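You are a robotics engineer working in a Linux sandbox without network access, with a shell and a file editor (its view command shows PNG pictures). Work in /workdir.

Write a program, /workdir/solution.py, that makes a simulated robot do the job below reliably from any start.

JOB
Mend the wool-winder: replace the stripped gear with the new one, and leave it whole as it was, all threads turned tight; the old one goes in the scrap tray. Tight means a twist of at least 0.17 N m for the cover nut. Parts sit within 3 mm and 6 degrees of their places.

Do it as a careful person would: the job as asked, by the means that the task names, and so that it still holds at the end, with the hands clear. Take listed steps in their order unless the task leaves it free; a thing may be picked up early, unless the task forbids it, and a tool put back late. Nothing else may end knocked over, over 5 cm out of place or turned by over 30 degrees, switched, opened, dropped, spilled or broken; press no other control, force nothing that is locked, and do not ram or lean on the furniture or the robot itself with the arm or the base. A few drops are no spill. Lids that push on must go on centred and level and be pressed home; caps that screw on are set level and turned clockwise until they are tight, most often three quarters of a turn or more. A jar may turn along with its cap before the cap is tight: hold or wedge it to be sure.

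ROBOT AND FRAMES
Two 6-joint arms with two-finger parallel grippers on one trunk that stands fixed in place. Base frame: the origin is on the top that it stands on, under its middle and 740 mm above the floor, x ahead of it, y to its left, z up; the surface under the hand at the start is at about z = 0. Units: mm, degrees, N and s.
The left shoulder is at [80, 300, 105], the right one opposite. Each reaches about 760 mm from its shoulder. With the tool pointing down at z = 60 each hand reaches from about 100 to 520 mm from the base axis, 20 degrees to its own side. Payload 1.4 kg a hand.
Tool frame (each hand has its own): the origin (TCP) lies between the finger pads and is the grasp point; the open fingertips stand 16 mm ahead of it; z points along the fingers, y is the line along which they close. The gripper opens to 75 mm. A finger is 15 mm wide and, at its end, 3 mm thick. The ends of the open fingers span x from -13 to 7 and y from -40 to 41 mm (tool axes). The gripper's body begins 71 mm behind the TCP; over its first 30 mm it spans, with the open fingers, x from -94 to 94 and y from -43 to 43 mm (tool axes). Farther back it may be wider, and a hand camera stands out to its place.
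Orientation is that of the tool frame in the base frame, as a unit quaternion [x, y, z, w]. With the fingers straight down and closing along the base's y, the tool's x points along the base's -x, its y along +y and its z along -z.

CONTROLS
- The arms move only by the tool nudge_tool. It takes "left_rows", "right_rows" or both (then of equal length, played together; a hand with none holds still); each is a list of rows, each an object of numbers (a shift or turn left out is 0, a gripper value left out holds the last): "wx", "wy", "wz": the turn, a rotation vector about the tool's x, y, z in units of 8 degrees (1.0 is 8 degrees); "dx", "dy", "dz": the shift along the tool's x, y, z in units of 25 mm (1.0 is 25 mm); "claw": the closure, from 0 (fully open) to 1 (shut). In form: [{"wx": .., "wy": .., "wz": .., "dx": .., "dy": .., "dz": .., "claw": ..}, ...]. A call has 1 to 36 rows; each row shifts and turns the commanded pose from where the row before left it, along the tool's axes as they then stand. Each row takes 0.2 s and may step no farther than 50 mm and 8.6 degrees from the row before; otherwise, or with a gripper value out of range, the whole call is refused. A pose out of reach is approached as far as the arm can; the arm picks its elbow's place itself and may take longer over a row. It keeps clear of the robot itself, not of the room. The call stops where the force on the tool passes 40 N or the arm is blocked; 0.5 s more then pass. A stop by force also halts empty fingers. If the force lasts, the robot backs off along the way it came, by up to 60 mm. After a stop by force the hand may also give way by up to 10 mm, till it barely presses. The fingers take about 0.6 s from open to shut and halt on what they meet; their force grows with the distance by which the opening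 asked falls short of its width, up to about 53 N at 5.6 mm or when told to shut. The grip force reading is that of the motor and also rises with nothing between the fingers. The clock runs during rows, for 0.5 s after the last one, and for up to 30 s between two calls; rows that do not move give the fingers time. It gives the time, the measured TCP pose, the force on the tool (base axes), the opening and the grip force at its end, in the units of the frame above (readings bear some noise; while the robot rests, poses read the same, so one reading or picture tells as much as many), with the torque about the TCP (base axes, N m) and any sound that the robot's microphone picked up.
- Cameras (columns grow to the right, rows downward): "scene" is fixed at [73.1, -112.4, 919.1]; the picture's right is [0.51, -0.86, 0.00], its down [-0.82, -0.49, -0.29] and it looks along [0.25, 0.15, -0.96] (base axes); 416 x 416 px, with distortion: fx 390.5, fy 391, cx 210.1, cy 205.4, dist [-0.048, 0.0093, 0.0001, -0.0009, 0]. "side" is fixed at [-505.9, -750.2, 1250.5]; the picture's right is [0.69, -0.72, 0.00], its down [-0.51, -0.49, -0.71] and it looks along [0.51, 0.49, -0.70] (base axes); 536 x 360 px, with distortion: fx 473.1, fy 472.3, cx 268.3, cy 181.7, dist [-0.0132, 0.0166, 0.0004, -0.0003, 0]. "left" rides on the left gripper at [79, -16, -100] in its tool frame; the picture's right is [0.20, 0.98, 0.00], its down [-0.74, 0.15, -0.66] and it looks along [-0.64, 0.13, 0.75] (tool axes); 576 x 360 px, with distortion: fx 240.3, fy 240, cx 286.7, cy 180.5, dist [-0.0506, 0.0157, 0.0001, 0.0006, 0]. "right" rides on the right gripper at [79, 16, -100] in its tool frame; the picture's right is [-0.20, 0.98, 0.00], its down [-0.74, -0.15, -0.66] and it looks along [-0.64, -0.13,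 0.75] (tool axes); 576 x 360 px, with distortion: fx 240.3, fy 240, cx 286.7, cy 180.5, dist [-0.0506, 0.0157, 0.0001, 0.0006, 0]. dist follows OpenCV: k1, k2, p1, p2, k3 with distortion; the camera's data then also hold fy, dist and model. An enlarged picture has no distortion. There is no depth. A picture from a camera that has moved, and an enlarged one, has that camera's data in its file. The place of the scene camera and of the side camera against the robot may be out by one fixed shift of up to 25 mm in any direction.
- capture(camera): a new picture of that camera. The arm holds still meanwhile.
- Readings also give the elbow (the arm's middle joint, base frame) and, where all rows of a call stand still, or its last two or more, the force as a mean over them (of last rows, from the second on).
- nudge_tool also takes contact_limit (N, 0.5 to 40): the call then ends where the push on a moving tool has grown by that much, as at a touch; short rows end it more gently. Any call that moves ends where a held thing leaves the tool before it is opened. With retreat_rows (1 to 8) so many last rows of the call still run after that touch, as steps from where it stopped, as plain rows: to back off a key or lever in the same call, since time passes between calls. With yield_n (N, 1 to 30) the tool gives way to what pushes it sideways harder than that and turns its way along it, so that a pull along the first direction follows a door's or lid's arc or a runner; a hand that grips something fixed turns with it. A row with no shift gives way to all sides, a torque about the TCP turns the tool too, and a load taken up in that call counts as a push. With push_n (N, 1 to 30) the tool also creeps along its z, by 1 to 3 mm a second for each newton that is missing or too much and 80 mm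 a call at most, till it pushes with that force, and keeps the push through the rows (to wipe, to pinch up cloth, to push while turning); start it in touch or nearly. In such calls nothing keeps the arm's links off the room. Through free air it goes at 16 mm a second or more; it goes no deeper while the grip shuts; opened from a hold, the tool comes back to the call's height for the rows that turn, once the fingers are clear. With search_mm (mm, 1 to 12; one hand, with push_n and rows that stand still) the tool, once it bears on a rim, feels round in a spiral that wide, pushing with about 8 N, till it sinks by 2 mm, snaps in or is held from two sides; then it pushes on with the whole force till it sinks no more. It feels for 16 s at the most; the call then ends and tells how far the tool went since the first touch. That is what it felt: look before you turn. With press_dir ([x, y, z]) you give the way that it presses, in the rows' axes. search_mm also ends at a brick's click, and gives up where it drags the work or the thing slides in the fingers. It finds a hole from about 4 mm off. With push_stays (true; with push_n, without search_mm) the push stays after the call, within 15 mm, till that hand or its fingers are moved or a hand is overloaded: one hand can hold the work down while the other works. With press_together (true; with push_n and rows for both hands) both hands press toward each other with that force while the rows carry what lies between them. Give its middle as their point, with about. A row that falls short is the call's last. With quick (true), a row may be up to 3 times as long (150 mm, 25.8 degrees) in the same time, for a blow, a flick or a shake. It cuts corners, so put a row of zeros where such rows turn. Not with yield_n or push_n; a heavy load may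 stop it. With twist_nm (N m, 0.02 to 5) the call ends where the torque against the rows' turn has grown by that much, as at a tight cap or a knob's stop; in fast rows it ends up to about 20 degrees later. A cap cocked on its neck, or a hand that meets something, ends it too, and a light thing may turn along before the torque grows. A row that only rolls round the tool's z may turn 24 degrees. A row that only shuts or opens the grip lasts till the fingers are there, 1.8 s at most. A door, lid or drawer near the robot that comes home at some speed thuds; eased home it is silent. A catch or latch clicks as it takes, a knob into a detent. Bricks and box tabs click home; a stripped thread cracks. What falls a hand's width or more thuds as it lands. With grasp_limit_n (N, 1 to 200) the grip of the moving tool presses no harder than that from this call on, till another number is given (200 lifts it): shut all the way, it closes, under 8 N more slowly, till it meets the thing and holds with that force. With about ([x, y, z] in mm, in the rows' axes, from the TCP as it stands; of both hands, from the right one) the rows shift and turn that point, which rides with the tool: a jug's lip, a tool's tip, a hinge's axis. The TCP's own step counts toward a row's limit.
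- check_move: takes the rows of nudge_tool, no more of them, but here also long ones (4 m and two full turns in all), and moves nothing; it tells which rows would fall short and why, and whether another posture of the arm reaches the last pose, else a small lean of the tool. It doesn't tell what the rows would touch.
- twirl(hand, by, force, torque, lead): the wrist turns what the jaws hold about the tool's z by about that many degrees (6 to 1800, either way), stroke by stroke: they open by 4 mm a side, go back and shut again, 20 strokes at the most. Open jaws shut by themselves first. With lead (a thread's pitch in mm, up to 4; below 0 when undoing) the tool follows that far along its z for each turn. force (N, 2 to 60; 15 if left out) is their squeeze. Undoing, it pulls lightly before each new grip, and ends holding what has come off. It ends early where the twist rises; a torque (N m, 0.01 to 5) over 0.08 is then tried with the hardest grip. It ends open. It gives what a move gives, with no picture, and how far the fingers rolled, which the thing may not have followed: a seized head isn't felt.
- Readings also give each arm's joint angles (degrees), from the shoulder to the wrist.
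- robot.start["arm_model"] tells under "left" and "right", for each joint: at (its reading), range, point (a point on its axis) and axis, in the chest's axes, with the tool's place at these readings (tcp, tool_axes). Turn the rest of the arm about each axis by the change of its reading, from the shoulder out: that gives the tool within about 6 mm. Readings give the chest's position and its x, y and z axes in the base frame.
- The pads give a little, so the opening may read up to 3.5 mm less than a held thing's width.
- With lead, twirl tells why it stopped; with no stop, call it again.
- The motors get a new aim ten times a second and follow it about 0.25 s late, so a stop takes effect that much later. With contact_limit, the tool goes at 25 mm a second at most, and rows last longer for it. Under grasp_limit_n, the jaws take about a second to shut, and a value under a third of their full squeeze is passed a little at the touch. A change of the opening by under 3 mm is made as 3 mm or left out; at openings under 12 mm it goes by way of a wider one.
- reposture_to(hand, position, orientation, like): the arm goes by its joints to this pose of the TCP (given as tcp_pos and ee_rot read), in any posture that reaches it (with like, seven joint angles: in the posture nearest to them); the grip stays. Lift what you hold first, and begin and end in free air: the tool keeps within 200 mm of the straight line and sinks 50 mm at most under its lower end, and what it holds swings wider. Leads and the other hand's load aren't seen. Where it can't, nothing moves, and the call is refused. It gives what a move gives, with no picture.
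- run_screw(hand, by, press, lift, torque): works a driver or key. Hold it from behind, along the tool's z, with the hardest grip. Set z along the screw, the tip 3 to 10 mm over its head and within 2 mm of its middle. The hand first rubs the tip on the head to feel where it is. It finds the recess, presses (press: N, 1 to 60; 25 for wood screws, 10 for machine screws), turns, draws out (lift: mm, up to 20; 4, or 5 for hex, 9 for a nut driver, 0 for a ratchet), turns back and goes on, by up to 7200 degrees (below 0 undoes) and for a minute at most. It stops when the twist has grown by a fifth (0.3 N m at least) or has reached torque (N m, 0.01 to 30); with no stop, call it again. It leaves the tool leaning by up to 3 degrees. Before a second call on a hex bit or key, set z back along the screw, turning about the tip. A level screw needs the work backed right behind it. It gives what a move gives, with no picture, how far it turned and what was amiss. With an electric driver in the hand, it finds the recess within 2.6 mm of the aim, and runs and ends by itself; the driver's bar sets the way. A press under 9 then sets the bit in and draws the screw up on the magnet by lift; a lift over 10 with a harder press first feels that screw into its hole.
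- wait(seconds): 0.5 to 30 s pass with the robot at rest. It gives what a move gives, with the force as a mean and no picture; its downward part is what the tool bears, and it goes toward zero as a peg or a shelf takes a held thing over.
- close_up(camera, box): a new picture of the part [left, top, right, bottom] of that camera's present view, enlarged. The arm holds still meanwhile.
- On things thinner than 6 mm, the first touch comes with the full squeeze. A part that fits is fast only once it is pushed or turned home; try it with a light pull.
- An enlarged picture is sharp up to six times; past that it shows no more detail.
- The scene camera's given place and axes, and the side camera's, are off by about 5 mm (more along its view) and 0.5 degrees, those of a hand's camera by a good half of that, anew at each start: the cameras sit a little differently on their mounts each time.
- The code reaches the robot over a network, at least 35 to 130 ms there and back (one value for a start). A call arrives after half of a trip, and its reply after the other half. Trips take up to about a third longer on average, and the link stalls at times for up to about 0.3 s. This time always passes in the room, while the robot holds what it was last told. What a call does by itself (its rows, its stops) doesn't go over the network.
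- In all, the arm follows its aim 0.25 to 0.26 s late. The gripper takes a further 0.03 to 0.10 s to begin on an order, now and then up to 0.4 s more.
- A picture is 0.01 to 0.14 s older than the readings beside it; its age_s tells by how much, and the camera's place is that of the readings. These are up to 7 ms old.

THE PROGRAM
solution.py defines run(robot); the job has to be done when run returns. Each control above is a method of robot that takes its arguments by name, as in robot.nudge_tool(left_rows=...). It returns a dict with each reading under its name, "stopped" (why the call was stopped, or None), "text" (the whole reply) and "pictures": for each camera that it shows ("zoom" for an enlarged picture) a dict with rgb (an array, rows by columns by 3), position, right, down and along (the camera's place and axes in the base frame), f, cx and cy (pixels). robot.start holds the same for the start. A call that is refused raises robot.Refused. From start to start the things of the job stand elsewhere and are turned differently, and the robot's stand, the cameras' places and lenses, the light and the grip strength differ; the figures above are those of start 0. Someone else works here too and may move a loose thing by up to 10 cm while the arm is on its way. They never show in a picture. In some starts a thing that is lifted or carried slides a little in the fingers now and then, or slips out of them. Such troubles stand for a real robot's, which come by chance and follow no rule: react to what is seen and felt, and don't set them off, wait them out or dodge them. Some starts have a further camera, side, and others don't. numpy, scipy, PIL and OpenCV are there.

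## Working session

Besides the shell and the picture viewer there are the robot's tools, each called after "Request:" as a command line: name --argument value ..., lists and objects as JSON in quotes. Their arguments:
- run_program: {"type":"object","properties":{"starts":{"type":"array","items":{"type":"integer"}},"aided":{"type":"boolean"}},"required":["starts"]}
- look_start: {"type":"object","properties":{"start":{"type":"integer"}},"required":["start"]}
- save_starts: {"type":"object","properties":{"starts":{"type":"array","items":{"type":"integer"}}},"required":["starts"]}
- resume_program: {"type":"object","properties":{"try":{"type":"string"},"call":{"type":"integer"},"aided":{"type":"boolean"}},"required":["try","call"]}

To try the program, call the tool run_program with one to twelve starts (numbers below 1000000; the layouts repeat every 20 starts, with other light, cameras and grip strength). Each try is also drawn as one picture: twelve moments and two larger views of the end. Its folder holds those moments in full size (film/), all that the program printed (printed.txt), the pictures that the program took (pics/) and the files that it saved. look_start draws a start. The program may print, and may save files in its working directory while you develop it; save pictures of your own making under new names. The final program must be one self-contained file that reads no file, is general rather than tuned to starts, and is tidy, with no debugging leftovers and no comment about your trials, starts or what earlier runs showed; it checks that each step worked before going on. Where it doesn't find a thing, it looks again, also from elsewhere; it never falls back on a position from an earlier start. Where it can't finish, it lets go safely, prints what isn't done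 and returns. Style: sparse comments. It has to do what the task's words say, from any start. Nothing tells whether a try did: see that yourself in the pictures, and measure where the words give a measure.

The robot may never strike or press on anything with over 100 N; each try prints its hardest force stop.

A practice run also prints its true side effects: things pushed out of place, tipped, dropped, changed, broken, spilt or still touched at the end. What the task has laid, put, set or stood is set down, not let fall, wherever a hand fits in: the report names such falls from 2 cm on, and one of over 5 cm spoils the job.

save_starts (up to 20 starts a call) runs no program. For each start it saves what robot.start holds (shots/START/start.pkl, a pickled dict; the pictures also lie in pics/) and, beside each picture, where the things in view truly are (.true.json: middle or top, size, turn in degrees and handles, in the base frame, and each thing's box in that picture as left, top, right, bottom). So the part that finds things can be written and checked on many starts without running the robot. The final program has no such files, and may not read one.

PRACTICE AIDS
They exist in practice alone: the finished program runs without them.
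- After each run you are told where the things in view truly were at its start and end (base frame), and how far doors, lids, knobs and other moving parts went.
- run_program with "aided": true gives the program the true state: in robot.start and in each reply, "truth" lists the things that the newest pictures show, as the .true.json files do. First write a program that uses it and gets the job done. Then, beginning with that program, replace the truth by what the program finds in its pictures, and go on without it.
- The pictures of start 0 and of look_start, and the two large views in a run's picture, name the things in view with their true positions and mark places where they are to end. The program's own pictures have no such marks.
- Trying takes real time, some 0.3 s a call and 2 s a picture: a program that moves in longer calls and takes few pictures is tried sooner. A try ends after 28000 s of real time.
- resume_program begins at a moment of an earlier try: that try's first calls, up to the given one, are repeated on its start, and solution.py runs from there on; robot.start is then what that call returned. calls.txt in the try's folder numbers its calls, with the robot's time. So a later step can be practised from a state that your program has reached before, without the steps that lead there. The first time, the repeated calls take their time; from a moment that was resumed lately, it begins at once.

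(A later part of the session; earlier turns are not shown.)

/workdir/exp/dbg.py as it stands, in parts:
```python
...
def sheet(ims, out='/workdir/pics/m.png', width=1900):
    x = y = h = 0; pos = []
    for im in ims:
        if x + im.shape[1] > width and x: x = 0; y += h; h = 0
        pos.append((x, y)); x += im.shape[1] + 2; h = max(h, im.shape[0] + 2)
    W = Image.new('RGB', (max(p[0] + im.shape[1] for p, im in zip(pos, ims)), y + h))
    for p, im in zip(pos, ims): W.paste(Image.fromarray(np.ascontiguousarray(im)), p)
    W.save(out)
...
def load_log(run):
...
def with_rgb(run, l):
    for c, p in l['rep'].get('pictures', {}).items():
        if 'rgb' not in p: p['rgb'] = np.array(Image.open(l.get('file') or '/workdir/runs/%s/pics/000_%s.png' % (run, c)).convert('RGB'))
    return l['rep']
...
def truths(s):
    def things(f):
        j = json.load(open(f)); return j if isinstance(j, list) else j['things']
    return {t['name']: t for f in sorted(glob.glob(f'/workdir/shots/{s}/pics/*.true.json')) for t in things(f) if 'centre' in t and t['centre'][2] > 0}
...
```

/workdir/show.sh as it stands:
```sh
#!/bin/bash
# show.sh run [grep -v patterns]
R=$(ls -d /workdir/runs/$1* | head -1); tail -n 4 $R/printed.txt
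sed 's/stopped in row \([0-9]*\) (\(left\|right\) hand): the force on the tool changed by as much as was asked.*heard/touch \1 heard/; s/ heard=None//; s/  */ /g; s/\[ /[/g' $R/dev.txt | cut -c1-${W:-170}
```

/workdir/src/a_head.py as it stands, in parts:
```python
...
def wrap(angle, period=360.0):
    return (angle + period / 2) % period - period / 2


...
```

```bash
cd /workdir && ./show.sh 012 | sed -n '/press_on/,$p' | cut -c1-150 | head -120; cat runs/012_start0/printed.txt | tail -30
```

```text
===== press_on hand wheel n 906 t 1204 06:19:57
 spot hand wheel 16 0.91 (377.1 353.4 6.0 yaw -65.7 tilt 0.0) was (373.6 352.2 6.0 yaw -65.7 tilt 0.0)
 sight 910 hand wheel 0.72 232 [-1.86 -2.91 1.29 0.1 0.27 -2.41] (373.7 353.8 7.3 yaw -68.1 tilt 0.3)
 sight 913 hand wheel 0.76 247 [1.21 -0.37 0.13 -0.06 0.32 2.27] (373.8 352.6 7.4 yaw -65.8 tilt 0.6)
 at grasp [-0.21 0.16 -0.03 -0.05 -0.01 0.02] [-0.2 0.2 0. ]
 gripped [0.5 0.03 0.07 -0.04 -0.02 -0.14] [-0.42 -0.07 -0.11] 52.8
 sight 921 hand wheel 0.76 215 [-0.58 0.01 0.23 0.18 -0.06 -2.69] (374.9 353.2 23.4 yaw -68.5 tilt 0.5)
 winder left 0.76 968 [-0.29 -0.21 -0.01 0.11 -0.04 0.02] play [0.03 -0.02 0.02] (335.3 167.7 0.0 yaw -66.1 tilt 0.0)
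 sight 928 hand wheel 0.74 212 [0.39 0.03 -0.41 -0.06 -1.52 0.06] (314.9 214.9 68.4 yaw -65.8 tilt 1.6)
 offer 68.4 [0.71 0.5 -0.04 0.02 -1.65 0.31]
 winder left 0.73 1035 [-1.61 0.06 0.29 0.15 -0.05 0.05] play [0.29 -0.74 -0.16] (335.0 168.4 0.0 yaw -66.1 tilt 0.0)
 sight 938 hand wheel 0.74 214 [0.01 -0.03 0.18 -0.07 -0.24 0.13] (315.0 215.4 59.8 yaw -65.9 tilt 0.0)
 offer 58.9 [1.02 0.73 0.93 -0.04 -0.01 0.2 ]
 winder left 0.72 1071 [-1.57 -0.24 0.41 0.1 -0.13 0.04] play [0.56 -0.84 -0.26] (334.7 168.8 0.0 yaw -66.1 tilt 0.0)
 sight 948 hand wheel 0.71 213 [-0.02 0. 0.03 0.02 -0.01 0.06] (314.4 216.1 59.2 yaw -65.7 tilt 0.3)
 offer 58.9 [0.6 0.6 0.28 0.01 0.29 0.35]
 winder left 0.73 1068 [-0.92 0.05 0.19 0.07 -0.17 0.04] play [0.25 -0.61 -0.12] (334.6 169.0 0.0 yaw -66.1 tilt 0.0)
 sight 955 hand wheel 0.72 213 [-0.01 0.01 0.01 0.04 -0.01 -0.17] (313.1 217.0 59.6 yaw -66.2 tilt 0.1)
 offer 58.9 [-0.45 -0.18 0.67 -0.04 0.03 -0.11]
 [956] touch 14
 lower [0.14 -0.02 1.34] [-0.24 -0.21 -0.21] [-0.2 -1. -0.2] True
 [957] touch 4
 lower [0.04 -0.23 1.13] [-0.24 -0.2 -0.31] [-0.9 0. 0.5] True
 bear left -4 [0.35 -0.51 -0.78] [0. 0.17 0.36] [-0.2 0.3 4.7] 52.8
 z 0.350481376261655
 bear left -8 [0.07 -1.01 -0.51] [-0.06 0.08 0.1 ] [1. -0.9 9.4] 52.8
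 z -0.16267987384495797
 bear left -12 [0.25 -0.22 -0.1 ] [-0.19 0.29 0.46] [0.8 -1.6 13.6] 52.8
 z -0.2587306570618324
 bear left -16 [-0.22 -1.31 -0.4 ] [-0.07 0.48 0.36] [-0.6 -0.6 15.2] 52.8
 z -0.6599993703817333
 [962] heard=snap
 bear left -20 [-0.19 -1.79 -1.12] [-0.19 0.29 0.21] [1.3 -2.8 17.3] 52.8
 z -1.7751209590210166
 bear left -24 [-0.31 -1.79 -0.41] [-0.23 0.45 0.21] [1.9 -0.7 22.2] 52.8
 z -2.1868338485497816
 bear left -28 [-2.09 -0.81 -1.17] [-0.21 0.7 0.37] [2.2 -2.7 25.9] 52.8
 z -3.3593936966100486
 eased [0.35 0.36 -0.02] [1.4 -1. 1.6]
 bear left 5 [-0.11 0.31 0.7 ] [-0.02 -0.26 -0. ] [1.6 -1.6 -0.1] 52.8
 winder left 0.72 1754 [-0.52 -0.78 -0.37 -0.34 -0.11 -0.19] play [0.58 -0.15 0.19] (334.5 169.1 0.0 yaw -66.1 tilt 0.0)
 sight 974 hand wheel 0.74 248 [-0.29 0.31 0.58 0.05 0.1 0.04] (313.5 216.7 46.7 yaw -65.7 tilt 0.3)
 seat [0.11 0.03 0.35 -0.07 0.33 0.39]
 truth winder base [337.0, 161.0, 52.0] -67.0 0 [6.0, 97.0]
 truth hand wheel [316.0, 210.0, 65.0] -64.0 0 [46.0, 84.0]
== checkpoint 975 press_on t=1262
===== press_on cone n 975 t 1262 06:23:15
 spot cone 16 0.83 (227.0 365.0 6.0 yaw -66.1 tilt 0.0) was (228.7 365.3 6.0 yaw -66.1 tilt 0.0)
 sight 979 cone 0.79 206 [-0.14 3.74 1.69 0.25 0.45 -0.01] (230.3 366.7 7.7 yaw -66.1 tilt 0.5)
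 sight 982 cone 0.80 197 [0.35 0.1 -0.21 0.02 -0.11 -0.01] (230.6 366.4 7.5 yaw -66.1 tilt 0.4)
 at grasp [-0.5 -0.17 -0.51 -0.19 -0.26 -0.32] [0.9 -0.7 0.4]
 gripped [-0.38 -0. -0.61 -0.18 -0.26 -0.2 ] [0.5 -0.09 0.09] 30.4
 sight 991 cone 0.75 124 [-0.31 -0.75 0.33 0.06 0.13 -0. ] (230.4 367.2 23.1 yaw -66.1 tilt 0.6)
 winder left 0.69 1359 [-0.09 -0.01 -0.35 -0. -0.47 -0.26] play [0.07 -0.18 0.29] (334.1 169.4 0.0 yaw -66.1 tilt 0.0)
 sight 1001 cone 0.73 124 [-0.15 -0.01 -0.28 -0.05 0.09 0. ] (342.7 148.1 67.5 yaw -66.0 tilt 0.2)
 offer 68.4 [0.19 -0.75 -0.94 -0.02 0.18 0.15]
 winder left 0.70 1336 [-0.16 0. -0.2 -0. -0.31 -0.22] play [0.07 -0.19 0.17] (333.9 169.6 0.0 yaw -66.1 tilt 0.0)
 sight 1010 cone 0.73 124 [-0. -0. -0.03 -0.01 0.01 0. ] (342.8 149.1 58.3 yaw -66.1 tilt 0.3)
 offer 58.9 [-0.47 -0.16 -0.56 -0.18 0.27 0.03]
 [1011] touch 12
 lower [0.33 -0.09 1.04] [0.03 -0.24 -0.11] [-0.2 -0.2 -0.1] True
 [1012] touch 4
 lower [0.32 -0.19 1.22] [0.03 -0.36 -0.11] [-0.8 0. -0.5] True
 bear left -4 [1.4 0.41 -0.27] [0.16 0.1 0.12] [1.6 -1.1 5.2] 30.4
 z 0.9507699521339532
 bear left -8 [0.98 0.51 -0.72] [0.04 -0.01 0.23] [1.9 -1.1 8.8] 30.4
 z 0.2315488014930338
 bear left -12 [0.88 0.44 -0.51] [0.16 0.1 0.23] [1.4 0.4 11.9] 30.4
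 z -0.27464627887587767
 [1016] heard=snap
 bear left -16 [1.3 0.72 -1.28] [0.03 -0.01 0.34] [-0.1 0.2 13.4] 30.4
 z -1.5573520909495784
 bear left -20 [0.43 0.13 -0.7 ] [0.04 -0.02 0.12] [1.9 -1.7 20.7] 30.4
 z -2.260812468655743
 bear left -24 [0.81 0.35 -0.29] [0.27 0.09 0.11] [0.2 -0.1 20.6] 30.4
 z -2.5469133455326443
 bear left -28 [0.04 0.63 -0.77] [0.28 0.32 0.23] [2.1 -1.3 25. ] 30.4
 z -3.3132617938049265
 eased [0.71 -0.29 -0.09] [-0.3 0.2 -0.1]
 bear left 5 [-0.41 -0.31 1.6 ] [0.01 0.34 -0. ] [2.6 -1.4 -2.1] 30.4
 winder left 0.72 1728 [-0.77 0.12 -0.05 0.33 0.11 -0.08] play [0.2 -0.49 0.03] (333.7 169.6 0.0 yaw -66.1 tilt 0.0)
 sight 1029 cone 0.79 195 [0.11 -0.16 -0.81 0.06 0.22 0.01] (343.9 148.5 46.1 yaw -65.9 tilt 0.3)
 seat [0.57 0.73 -0.28 -0.18 0.25 0.24]
 truth winder base [337.0, 161.0, 52.0] -67.0 0 [6.0, 97.0]
 truth winding cone [346.0, 140.0, 84.0] -56.0 0 [46.0, 122.0]
== checkpoint 1030 press_on t=1314
```

```bash
cd /workdir; grep -n -i "cone" runs/009_start0/dev.txt runs/009_start12/dev.txt runs/009_start19/dev.txt | cut -c1-170 | head -30; grep -n "stroke [01] " runs/009_start*/dev.txt | cut -c1-200
cat > /tmp/g.py <<'E'
exec(open('/workdir/exp/dbg.py').read())
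L={l['n']:l for l in load_log('012_start0')}
ims=[]
for n in (717,723,727,728,729):
    if n in L and L[n]['rep']['pictures']:
        ims.append(list(with_rgb('012_start0',L[n])['pictures'].values())[0]['rgb']); print(n,L[n]['kw'])
sheet(ims,width=1200)
E
python3 /tmp/g.py
```

```text
runs/009_start0/dev.txt:28:      truth winding cone [346.0, 137.0, 105.0] -56.0 1 [66.0, 144.0]
runs/009_start0/dev.txt:33:      truth winding cone [235.0, 361.0, 44.0] -56.0 0 [6.0, 82.0]
runs/009_start0/dev.txt:35:== checkpoint 66 cone off t=81
runs/009_start12/dev.txt:28:      truth winding cone [334.0, 164.0, 104.0] -78.0 1 [65.0, 142.0]
runs/009_start12/dev.txt:33:      truth winding cone [286.0, -36.0, 44.0] -79.0 0 [6.0, 82.0]
runs/009_start12/dev.txt:35:== checkpoint 69 cone off t=80
runs/009_start19/dev.txt:27:      truth winding cone [331.0, 4.0, 106.0] -82.0 0 [68.0, 144.0]
runs/009_start19/dev.txt:32:      truth winding cone [324.0, 343.0, 44.0] -82.0 0 [6.0, 82.0]
runs/009_start19/dev.txt:34:== checkpoint 64 cone off t=80
runs/009_start0/dev.txt:67:stroke 0 turns 0.67 [-0.16  0.77 -0.61] [ 0.39 -0.04 -0.15] [0.9 0.6 0.8] [-0.07  0.    0.01] 23.6 39 s
runs/009_start0/dev.txt:68:stroke 1 turns 1.33 [0.03 0.78 0.16] [ 0.43  0.21 -0.06] [-0.8  0.8 -0.1] [-0.01 -0.37  0.  ] 23.9 44 s
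runs/009_start0/dev.txt:117:stroke 0 turns 0.18 [0.18 0.02 0.64] [ 0.1  -0.28 -0.39] [ 0.6 -1.7 -0.4] [-0.04 -0.23 -0.06] 23.9 12 s
runs/009_start0/dev.txt:118:stroke 1 turns 0.36 [ 0.5  -0.2   0.34] [-0.14 -0.36  0.03] [ 2.9 -2.1  1. ] [ 0.21  0.3  -0.06] 23.9 12 s
runs/009_start12/dev.txt:69:stroke 0 turns 0.67 [0.02 0.47 0.36] [ 0.02  0.17 -0.58] [ 0.3 -1.   0.8] [ 0.16 -0.36 -0.03] 23.4 41 s
runs/009_start12/dev.txt:70:stroke 1 turns 1.33 [-0.46  1.36 -0.73] [ 0.17 -0.04 -0.32] [ 2.5 -0.8 -0.4] [ 0.16  0.05 -0.06] 23.8 42 s
runs/009_start12/dev.txt:115:stroke 0 turns 0.24 [ 0.76  0.31 -0.11] [-0.18 -0.06 -0.62] [ 1.8 -2.1  1.8] [ 0.18  0.14 -0.03] 23.8 14 s
runs/009_start12/dev.txt:116:stroke 1 turns 0.49 [ 0.25 -0.08 -0.26] [ 0.16 -0.08 -0.21] [ 0.3 -0.8  1.6] [ 0.07 -0.14 -0.05] 23.4 14 s
runs/009_start19/dev.txt:66:stroke 0 turns 0.64 [-0.71  0.32 -0.28] [ 0.29 -0.17 -0.52] [-0.2  1.3  0.3] [-0.12 -0.29 -0.06] 23.7 37 s
runs/009_start19/dev.txt:67:stroke 1 turns 1.29 [-0.36  1.03 -0.11] [ 0.29  0.   -0.77] [1.2 0.3 1.2] [-0.11 -0.13 -0.06] 23.4 42 s
runs/009_start19/dev.txt:112:stroke 0 turns 0.20 [ 0.    0.01 -0.83] [-0.32 -0.07  0.07] [-0.9 -0.1 -0.3] [-0.03  0.   -0.01] 23.7 12 s
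runs/009_start19/dev.txt:113:stroke 1 turns 0.40 [-0.33  0.21  0.63] [ 0.23  0.14 -0.36] [ 1.9 -2.   4.7] [ 0.05  0.07 -0.03] 23.7 12 s
717 {'camera': 'left', 'box': [239, 86, 335, 146]}
723 {'camera': 'left', 'box': [246, 101, 342, 161]}
727 {'camera': 'left', 'box': [223, 0, 437, 133]}
728 {'camera': 'left', 'box': [241, 90, 337, 150]}
```

View /workdir/pics/m.png

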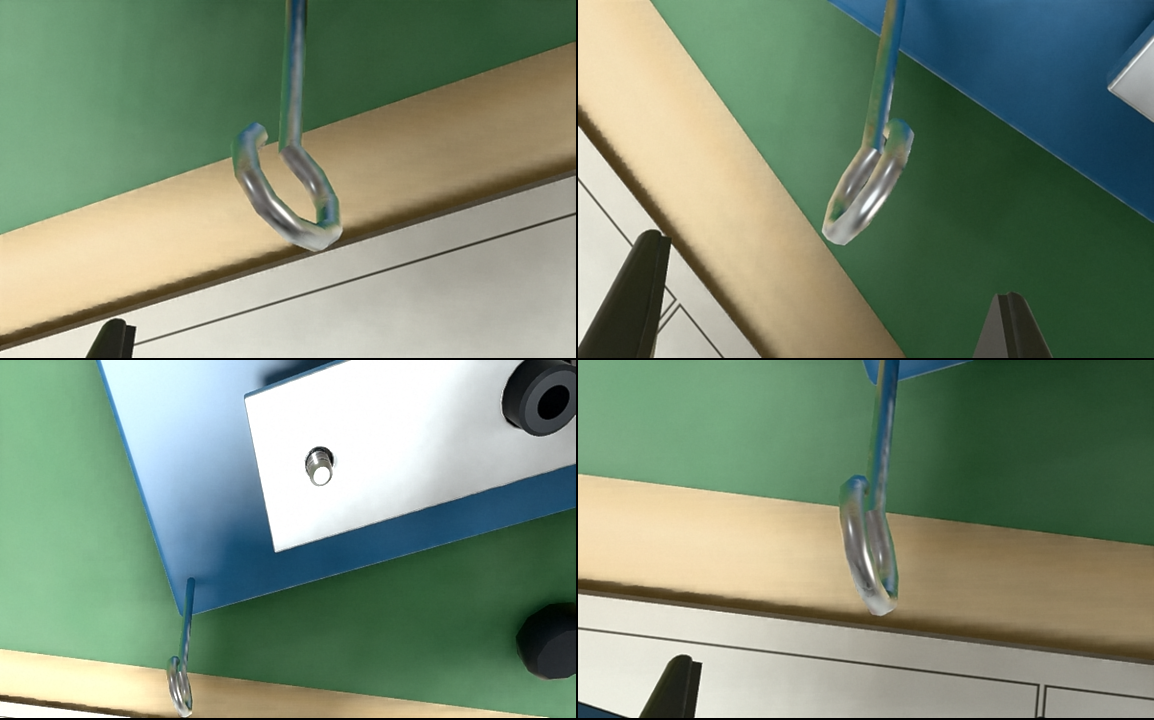

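```bash
cd /workdir && cat > /tmp/g.py <<'E'
exec(open('/workdir/exp/dbg.py').read())
for s in range(20):
    T=truths(s); b=T['winder base']['yaw']
    print(s, b, [round(wrap(T[n]['yaw']-b)) for n in ('hand wheel','winding cone','gear cover')], [np.round(T[n]['centre'][:2]) for n in ('winder base','new gear','scrap tray','project board')], T['project board']['yaw'])
E
python3 /tmp/g.py; python3 - <<'E'
import pickle
L=[]
with open('/workdir/runs/011_start0/log.pkl','rb') as f:
    while True:
        try: L.append(pickle.load(f))
        except EOFError: break
print(L[-1]['n'])
E
cat runs/011_start0/printed.txt | tail -20; ls runs/011_start0 runs/012_start0
```

```text
0 -67.0 [0, 11, 0] [array([337., 159.]), array([ 222., -159.]), array([ 373., -235.]), array([317.,  61.])] -91.0
1 -125.0 [0, 11, 0] [array([296., 213.]), array([249.,  -6.]), array([ 363., -159.]), array([310., 137.])] -91.0
2 -100.0 [0, 11, 0] [array([298., 108.]), array([ 248., -284.]), array([ 196., -122.]), array([317., -46.])] -91.0
3 -87.0 [0, 11, 0] [array([302., 102.]), array([ 227., -291.]), array([ 237., -188.]), array([303., -25.])] -92.0
4 -68.0 [0, 11, 0] [array([304.,  77.]), array([ 259., -200.]), array([ 161., -187.]), array([297.,  61.])] -88.0
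5 -73.0 [0, 11, 0] [array([249., 110.]), array([202., -89.]), array([ 330., -229.]), array([270.,  66.])] -90.0
6 -54.0 [0, 11, 0] [array([309.,  81.]), array([ 242., -216.]), array([ 377., -281.]), array([319.,  14.])] -90.0
7 -87.0 [0, 11, 0] [array([228.,  22.]), array([ 176., -272.]), array([ 204., -367.]), array([ 300., -122.])] -86.0
8 -75.0 [0, 12, 0] [array([314., 106.]), array([ 203., -116.]), array([ 371., -249.]), array([308.,  46.])] -89.0
9 -89.0 [0, 11, 0] [array([281., 212.]), array([ 264., -209.]), array([ 166., -118.]), array([313.,  38.])] -92.0
10 -58.0 [0, 11, 0] [array([305., 126.]), array([ 233., -146.]), array([ 354., -224.]), array([303.,  72.])] -92.0
11 -124.0 [0, 11, 0] [array([290., 166.]), array([ 211., -205.]), array([ 324., -255.]), array([305., -29.])] -89.0
12 -90.0 [0, 12, 0] [array([334., 187.]), array([186., -96.]), array([ 352., -218.]), array([285.,  75.])] -89.0
13 -92.0 [0, 11, 0] [array([221., 203.]), array([198.,  12.]), array([ 373., -257.]), array([291.,  33.])] -86.0
14 -130.0 [0, 12, 0] [array([290.,  43.]), array([ 193., -165.]), array([ 223., -379.]), array([298., -92.])] -90.0
15 -79.0 [0, 11, 0] [array([224., 164.]), array([ 228., -285.]), array([ 371., -324.]), array([296., -32.])] -87.0
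16 -67.0 [0, 12, 0] [array([320., 130.]), array([211., -48.]), array([ 247., -243.]), array([298.,  46.])] -85.0
17 -102.0 [0, 12, 0] [array([278., 106.]), array([168.,  32.]), array([ 310., -340.]), array([306., -85.])] -89.0
18 -117.0 [0, 12, 0] [array([323., 163.]), array([196., -53.]), array([ 225., -170.]), array([302., 124.])] -87.0
19 -93.0 [0, 11, 0] [array([332.,  29.]), array([ 320., -195.]), array([172.,   7.]), array([316.,  55.])] -89.0
547
Traceback (most recent call last):
  File "solution.py", line 1458, in run
    stage(job, job.lift_off, job.cover)
    ~~~~~^^^^^^^^^^^^^^^^^^^^^^^^^^^^^^
  File "solution.py", line 1406, in stage
    raise RuntimeError('gave up')
RuntimeError: gave up
runs/011_start0:
calls.txt
ck_0523.pkl
ck_0533.pkl
ck_0543.pkl
dev.txt
film
film.png
fits.pkl
log.pkl
pics
printed.txt
solution.py

runs/012_start0:
calls.txt
ck_0535.pkl
ck_0556.pkl
ck_0581.pkl
ck_0602.pkl
ck_0649.pkl
ck_0712.pkl
ck_0714.pkl
ck_0718.pkl
ck_0724.pkl
ck_0759.pkl
ck_0788.pkl
ck_0850.pkl
ck_0906.pkl
ck_0975.pkl
ck_1030.pkl
dev.txt
film
film.png
fits.pkl
log.pkl
pics
printed.txt
solution.py
```

```bash
cd /workdir && for s in 0 12 19; do echo == $s; grep -E "^stroke|   try" runs/009_start$s/dev.txt | sed 's/  */ /g' | awk '/^stroke/{t=$4} /try/{print t, $0}' | awk '$1>5.2' | cut -c1-120; done; grep -E "pull|heard|hold" runs/009_start19/dev.txt | sed 's/  */ /g' | cut -c1-150
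```

```text
== 0
5.33  try [ 1.9 -1.16 2.32] [-0.39 0.57 0.13] [ 0.5 0.6 -4.5]
6.00  try [ 1.9 -1.16 2.32] [0.21 0.44 0.33] [-0.7 -1.2 -7.3]
6.67  try [ 1.89 -1.16 2.32] [0.3 0.05 0.76] [0.9 0.3 0.2]
7.33  try [ 1.89 -1.16 2.32] [-0.1 0.21 1.83] [-0.5 0.6 -0.4]
5.33  try [ 1.16 -1.94 3.63] [ 0.53 -0.09 -0.35] [-2.3 0.6 -5.8]
5.51  try [ 1.16 -1.94 3.63] [0.06 0.69 0.85] [ 1.3 0.5 -3.3]
5.69  try [ 1.16 -1.94 3.63] [0.41 0.81 1.71] [ 0.3 -0.9 -4. ]
5.87  try [ 1.16 -1.94 3.63] [ 0.05 -0.31 0.31] [-0.6 -0.7 -7.9]
6.04  try [ 1.16 -1.94 3.63] [-0.05 -0.58 2.25] [ 0. 0.2 -0.4]
== 12
5.33  try [ 2.09 -0.92 2.61] [-0.01 0.84 0.86] [ 1. -0.5 -4. ]
6.00  try [ 2.08 -0.92 2.61] [-0.61 1.37 0.48] [ 3. -0.1 -6.3]
6.67  try [ 2.08 -0.92 2.61] [-0.05 -0.05 1.73] [-1. 0.9 -1.1]
5.38  try [ 1.14 -1.95 3.19] [ 0.43 -0.2 -0.17] [-0.1 -0.2 -4.3]
5.62  try [ 1.14 -1.95 3.19] [ 0.22 -0.94 0.49] [ 0.8 -0.5 -3.8]
5.87  try [ 1.13 -1.95 3.19] [ 0. -1.52 -0.38] [ 2.2 -1.7 -6.7]
6.11  try [ 1.13 -1.95 3.19] [ 0.4 -1.45 1.49] [ 0.5 -1.4 0.9]
6.36  try [ 1.13 -1.95 3.19] [ 0.58 -0.96 2.57] [-1.3 -0.2 -0.5]
== 19
5.80  try [ 1.29 -1.84 3.09] [1.19 1.12 1.28] [ 0. -1.4 -1.8]
6.44  try [ 1.28 -1.84 3.09] [ 0.1 -0.11 3.59] [ 1.7 0.3 -0.7]
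5.40  try [ 0.41 -2.16 4.57] [-0.64 -0.79 0.64] [ 0.2 0.7 -4. ]
5.60  try [ 0.41 -2.16 4.57] [ 0.32 -0.01 0.9 ] [ 1.4 -1.2 -4. ]
5.80  try [ 0.4 -2.16 4.57] [0.12 0.1 1.2 ] [ -2. 0.6 -10.4]
6.00  try [ 0.4 -2.16 4.58] [-0.06 -0.29 2. ] [ 1.5 -1.9 -0.2]
6.20  try [ 0.4 -2.16 4.58] [ 0.22 -1.59 3.46] [ 1.6 -1.6 1.1]
hold 0.8999999999999999 (315.3 -86.3 35.3 yaw -34.6 tilt 30.0) (329.7 7.8 94.4 yaw 17.0 tilt 0.0) 0.8171498775482178
hold sight 0.76 434 [ 0.14 -0.89 -0.78 0.16 0.81 1.79] (331.1 29.9 0.0 yaw -92.9 tilt 0.0)
hold sight 0.54 396 [ 0.18 -5.27 0.52 1.37 1.35 -1.73] (330.9 29.6 0.0 yaw -95.2 tilt 0.0)
 [37] stopped in row 6 (right hand): the force on the tool changed by as much as was asked; the commanded pose now l heard=None
hold touch [-1.37 -1.3 2.59] [-0.2 0. 0.8]
hold push [-0.79 -0.18 -1.2 ] [ 0.21 0.01 -0.37] [-1. -3.4 10.5] [0. 0.05 0. ]
hold push [-0.8 -0.8 -1.93] [ 0.48 0.16 -0.29] [-2.4 -3.9 13.6] [-0.02 0.07 -0.01]
hold push [-1.49 -1.01 -4.25] [ 0.3 0.43 -0.13] [-2.8 -6.1 19. ] [0.01 0.03 0.02]
 pull 4 [0.1 0.3 0.8] [-0.34 -0.05 0. ] [ 1.7 -1.9 -0.1] [-3.5, -5.9, 18.2] 30.3
 pull 8 [-0.69 -0.31 1.58] [-0.23 -0.04 -0.11] [-2.6 1. -6.1] [-2.6, -5.4, 17.5] 30.3
 pull 12 [-1.38 -0.92 1.77] [-0.32 -0.17 -0.23] [-0.5 -0.2 -4.8] [-2.8, -4.9, 18.6] 30.3
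 pull 16 [-1.18 -0.52 2.37] [-0.42 -0.3 -0.34] [-1. 0.2 -9.6] [-3.3, -5.5, 18.0] 30.3
 [55] heard=pop
 pull 20 [-0.82 -1.19 8.49] [-1.21 -0.41 -0.32] [ 0. 0.4 -1.2] [-3.1, -6.1, 17.8] 30.3
 [61] stopped in row 10 (left hand): the force on the tool changed by as much as was asked; the commanded pose now l heard=None
hold 0.8799999999999999 (326.6 -50.9 78.3 yaw -6.2 tilt 30.0) (331.6 82.7 63.9 yaw -92.9 tilt 0.0) 1.1155896186828613
hold sight 0.76 1046 [-1.18 1.7 1.22 -0.77 0.28 0.16] (332.5 33.4 0.0 yaw -92.8 tilt 0.0)
hold sight 0.76 1117 [ 0.13 0.44 -0.25 0.18 -0.22 0.04] (332.2 33.2 0.0 yaw -92.8 tilt 0.0)
 [79] stopped in row 6 (right hand): the force on the tool changed by as much as was asked; the commanded pose now l heard=None
hold touch [ 1.04 -0.36 0.96] [-0.4 -1. 0.4]
hold push [-0.27 -0.21 -1.35] [0.34 0.43 0.15] [ 1.1 -1.4 8.2] [-0.03 0.04 -0.03]
hold push [-0.8 -0.42 -2.67] [-0.24 0.68 0.15] [-1.9 -4.9 12.4] [0.01 0.06 0.04]
hold push [-0.69 -0.53 -3.5 ] [0.02 1.18 0.07] [-1.6 -6.1 18.2] [-0.04 0.1 -0.01]
 pull 4 [0.77 0.8 1.2 ] [-0. 0. 0.16] [-0.4 0.7 0. ] [-1.8, -3.2, 17.1] 53.1
 pull 8 [0.57 0.8 1.72] [ 0.07 -0.24 0.16] [ 1.8 -0.4 -1. ] [-1.8, -4.8, 17.6] 53.1
 pull 12 [1.06 1.2 1.93] [ 0.08 -0.08 0.24] [-1.8 1.8 -7.2] [-1.3, -4.1, 17.7] 53.1
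 pull 16 [1.16 1.23 2.22] [-0.16 -0.16 0.25] [-1.2 2. -8.9] [-1.2, -4.0, 18.4] 53.1
 pull 20 [1.05 0.93 2.49] [-0.16 0.01 0.25] [ -1.1 2. -10.9] [-1.2, -4.5, 16.6] 53.1
 [101] heard=pop
 pull 24 [1.44 0.58 7.95] [ 0.06 -0.74 0.25] [-0.6 0.2 -1.1] [-0.9, -3.9, 16.2] 53.1
 [107] stopped in row 9 (left hand): the force on the tool changed by as much as was asked; the commanded pose now li heard=None
 [200] stopped in row 8 (left hand): the force on the tool changed by as much as was asked; the commanded pose now li heard=None
 [481] stopped in row 10 (left hand): the force on the tool changed by as much as was asked; the commanded pose now l heard=None
```

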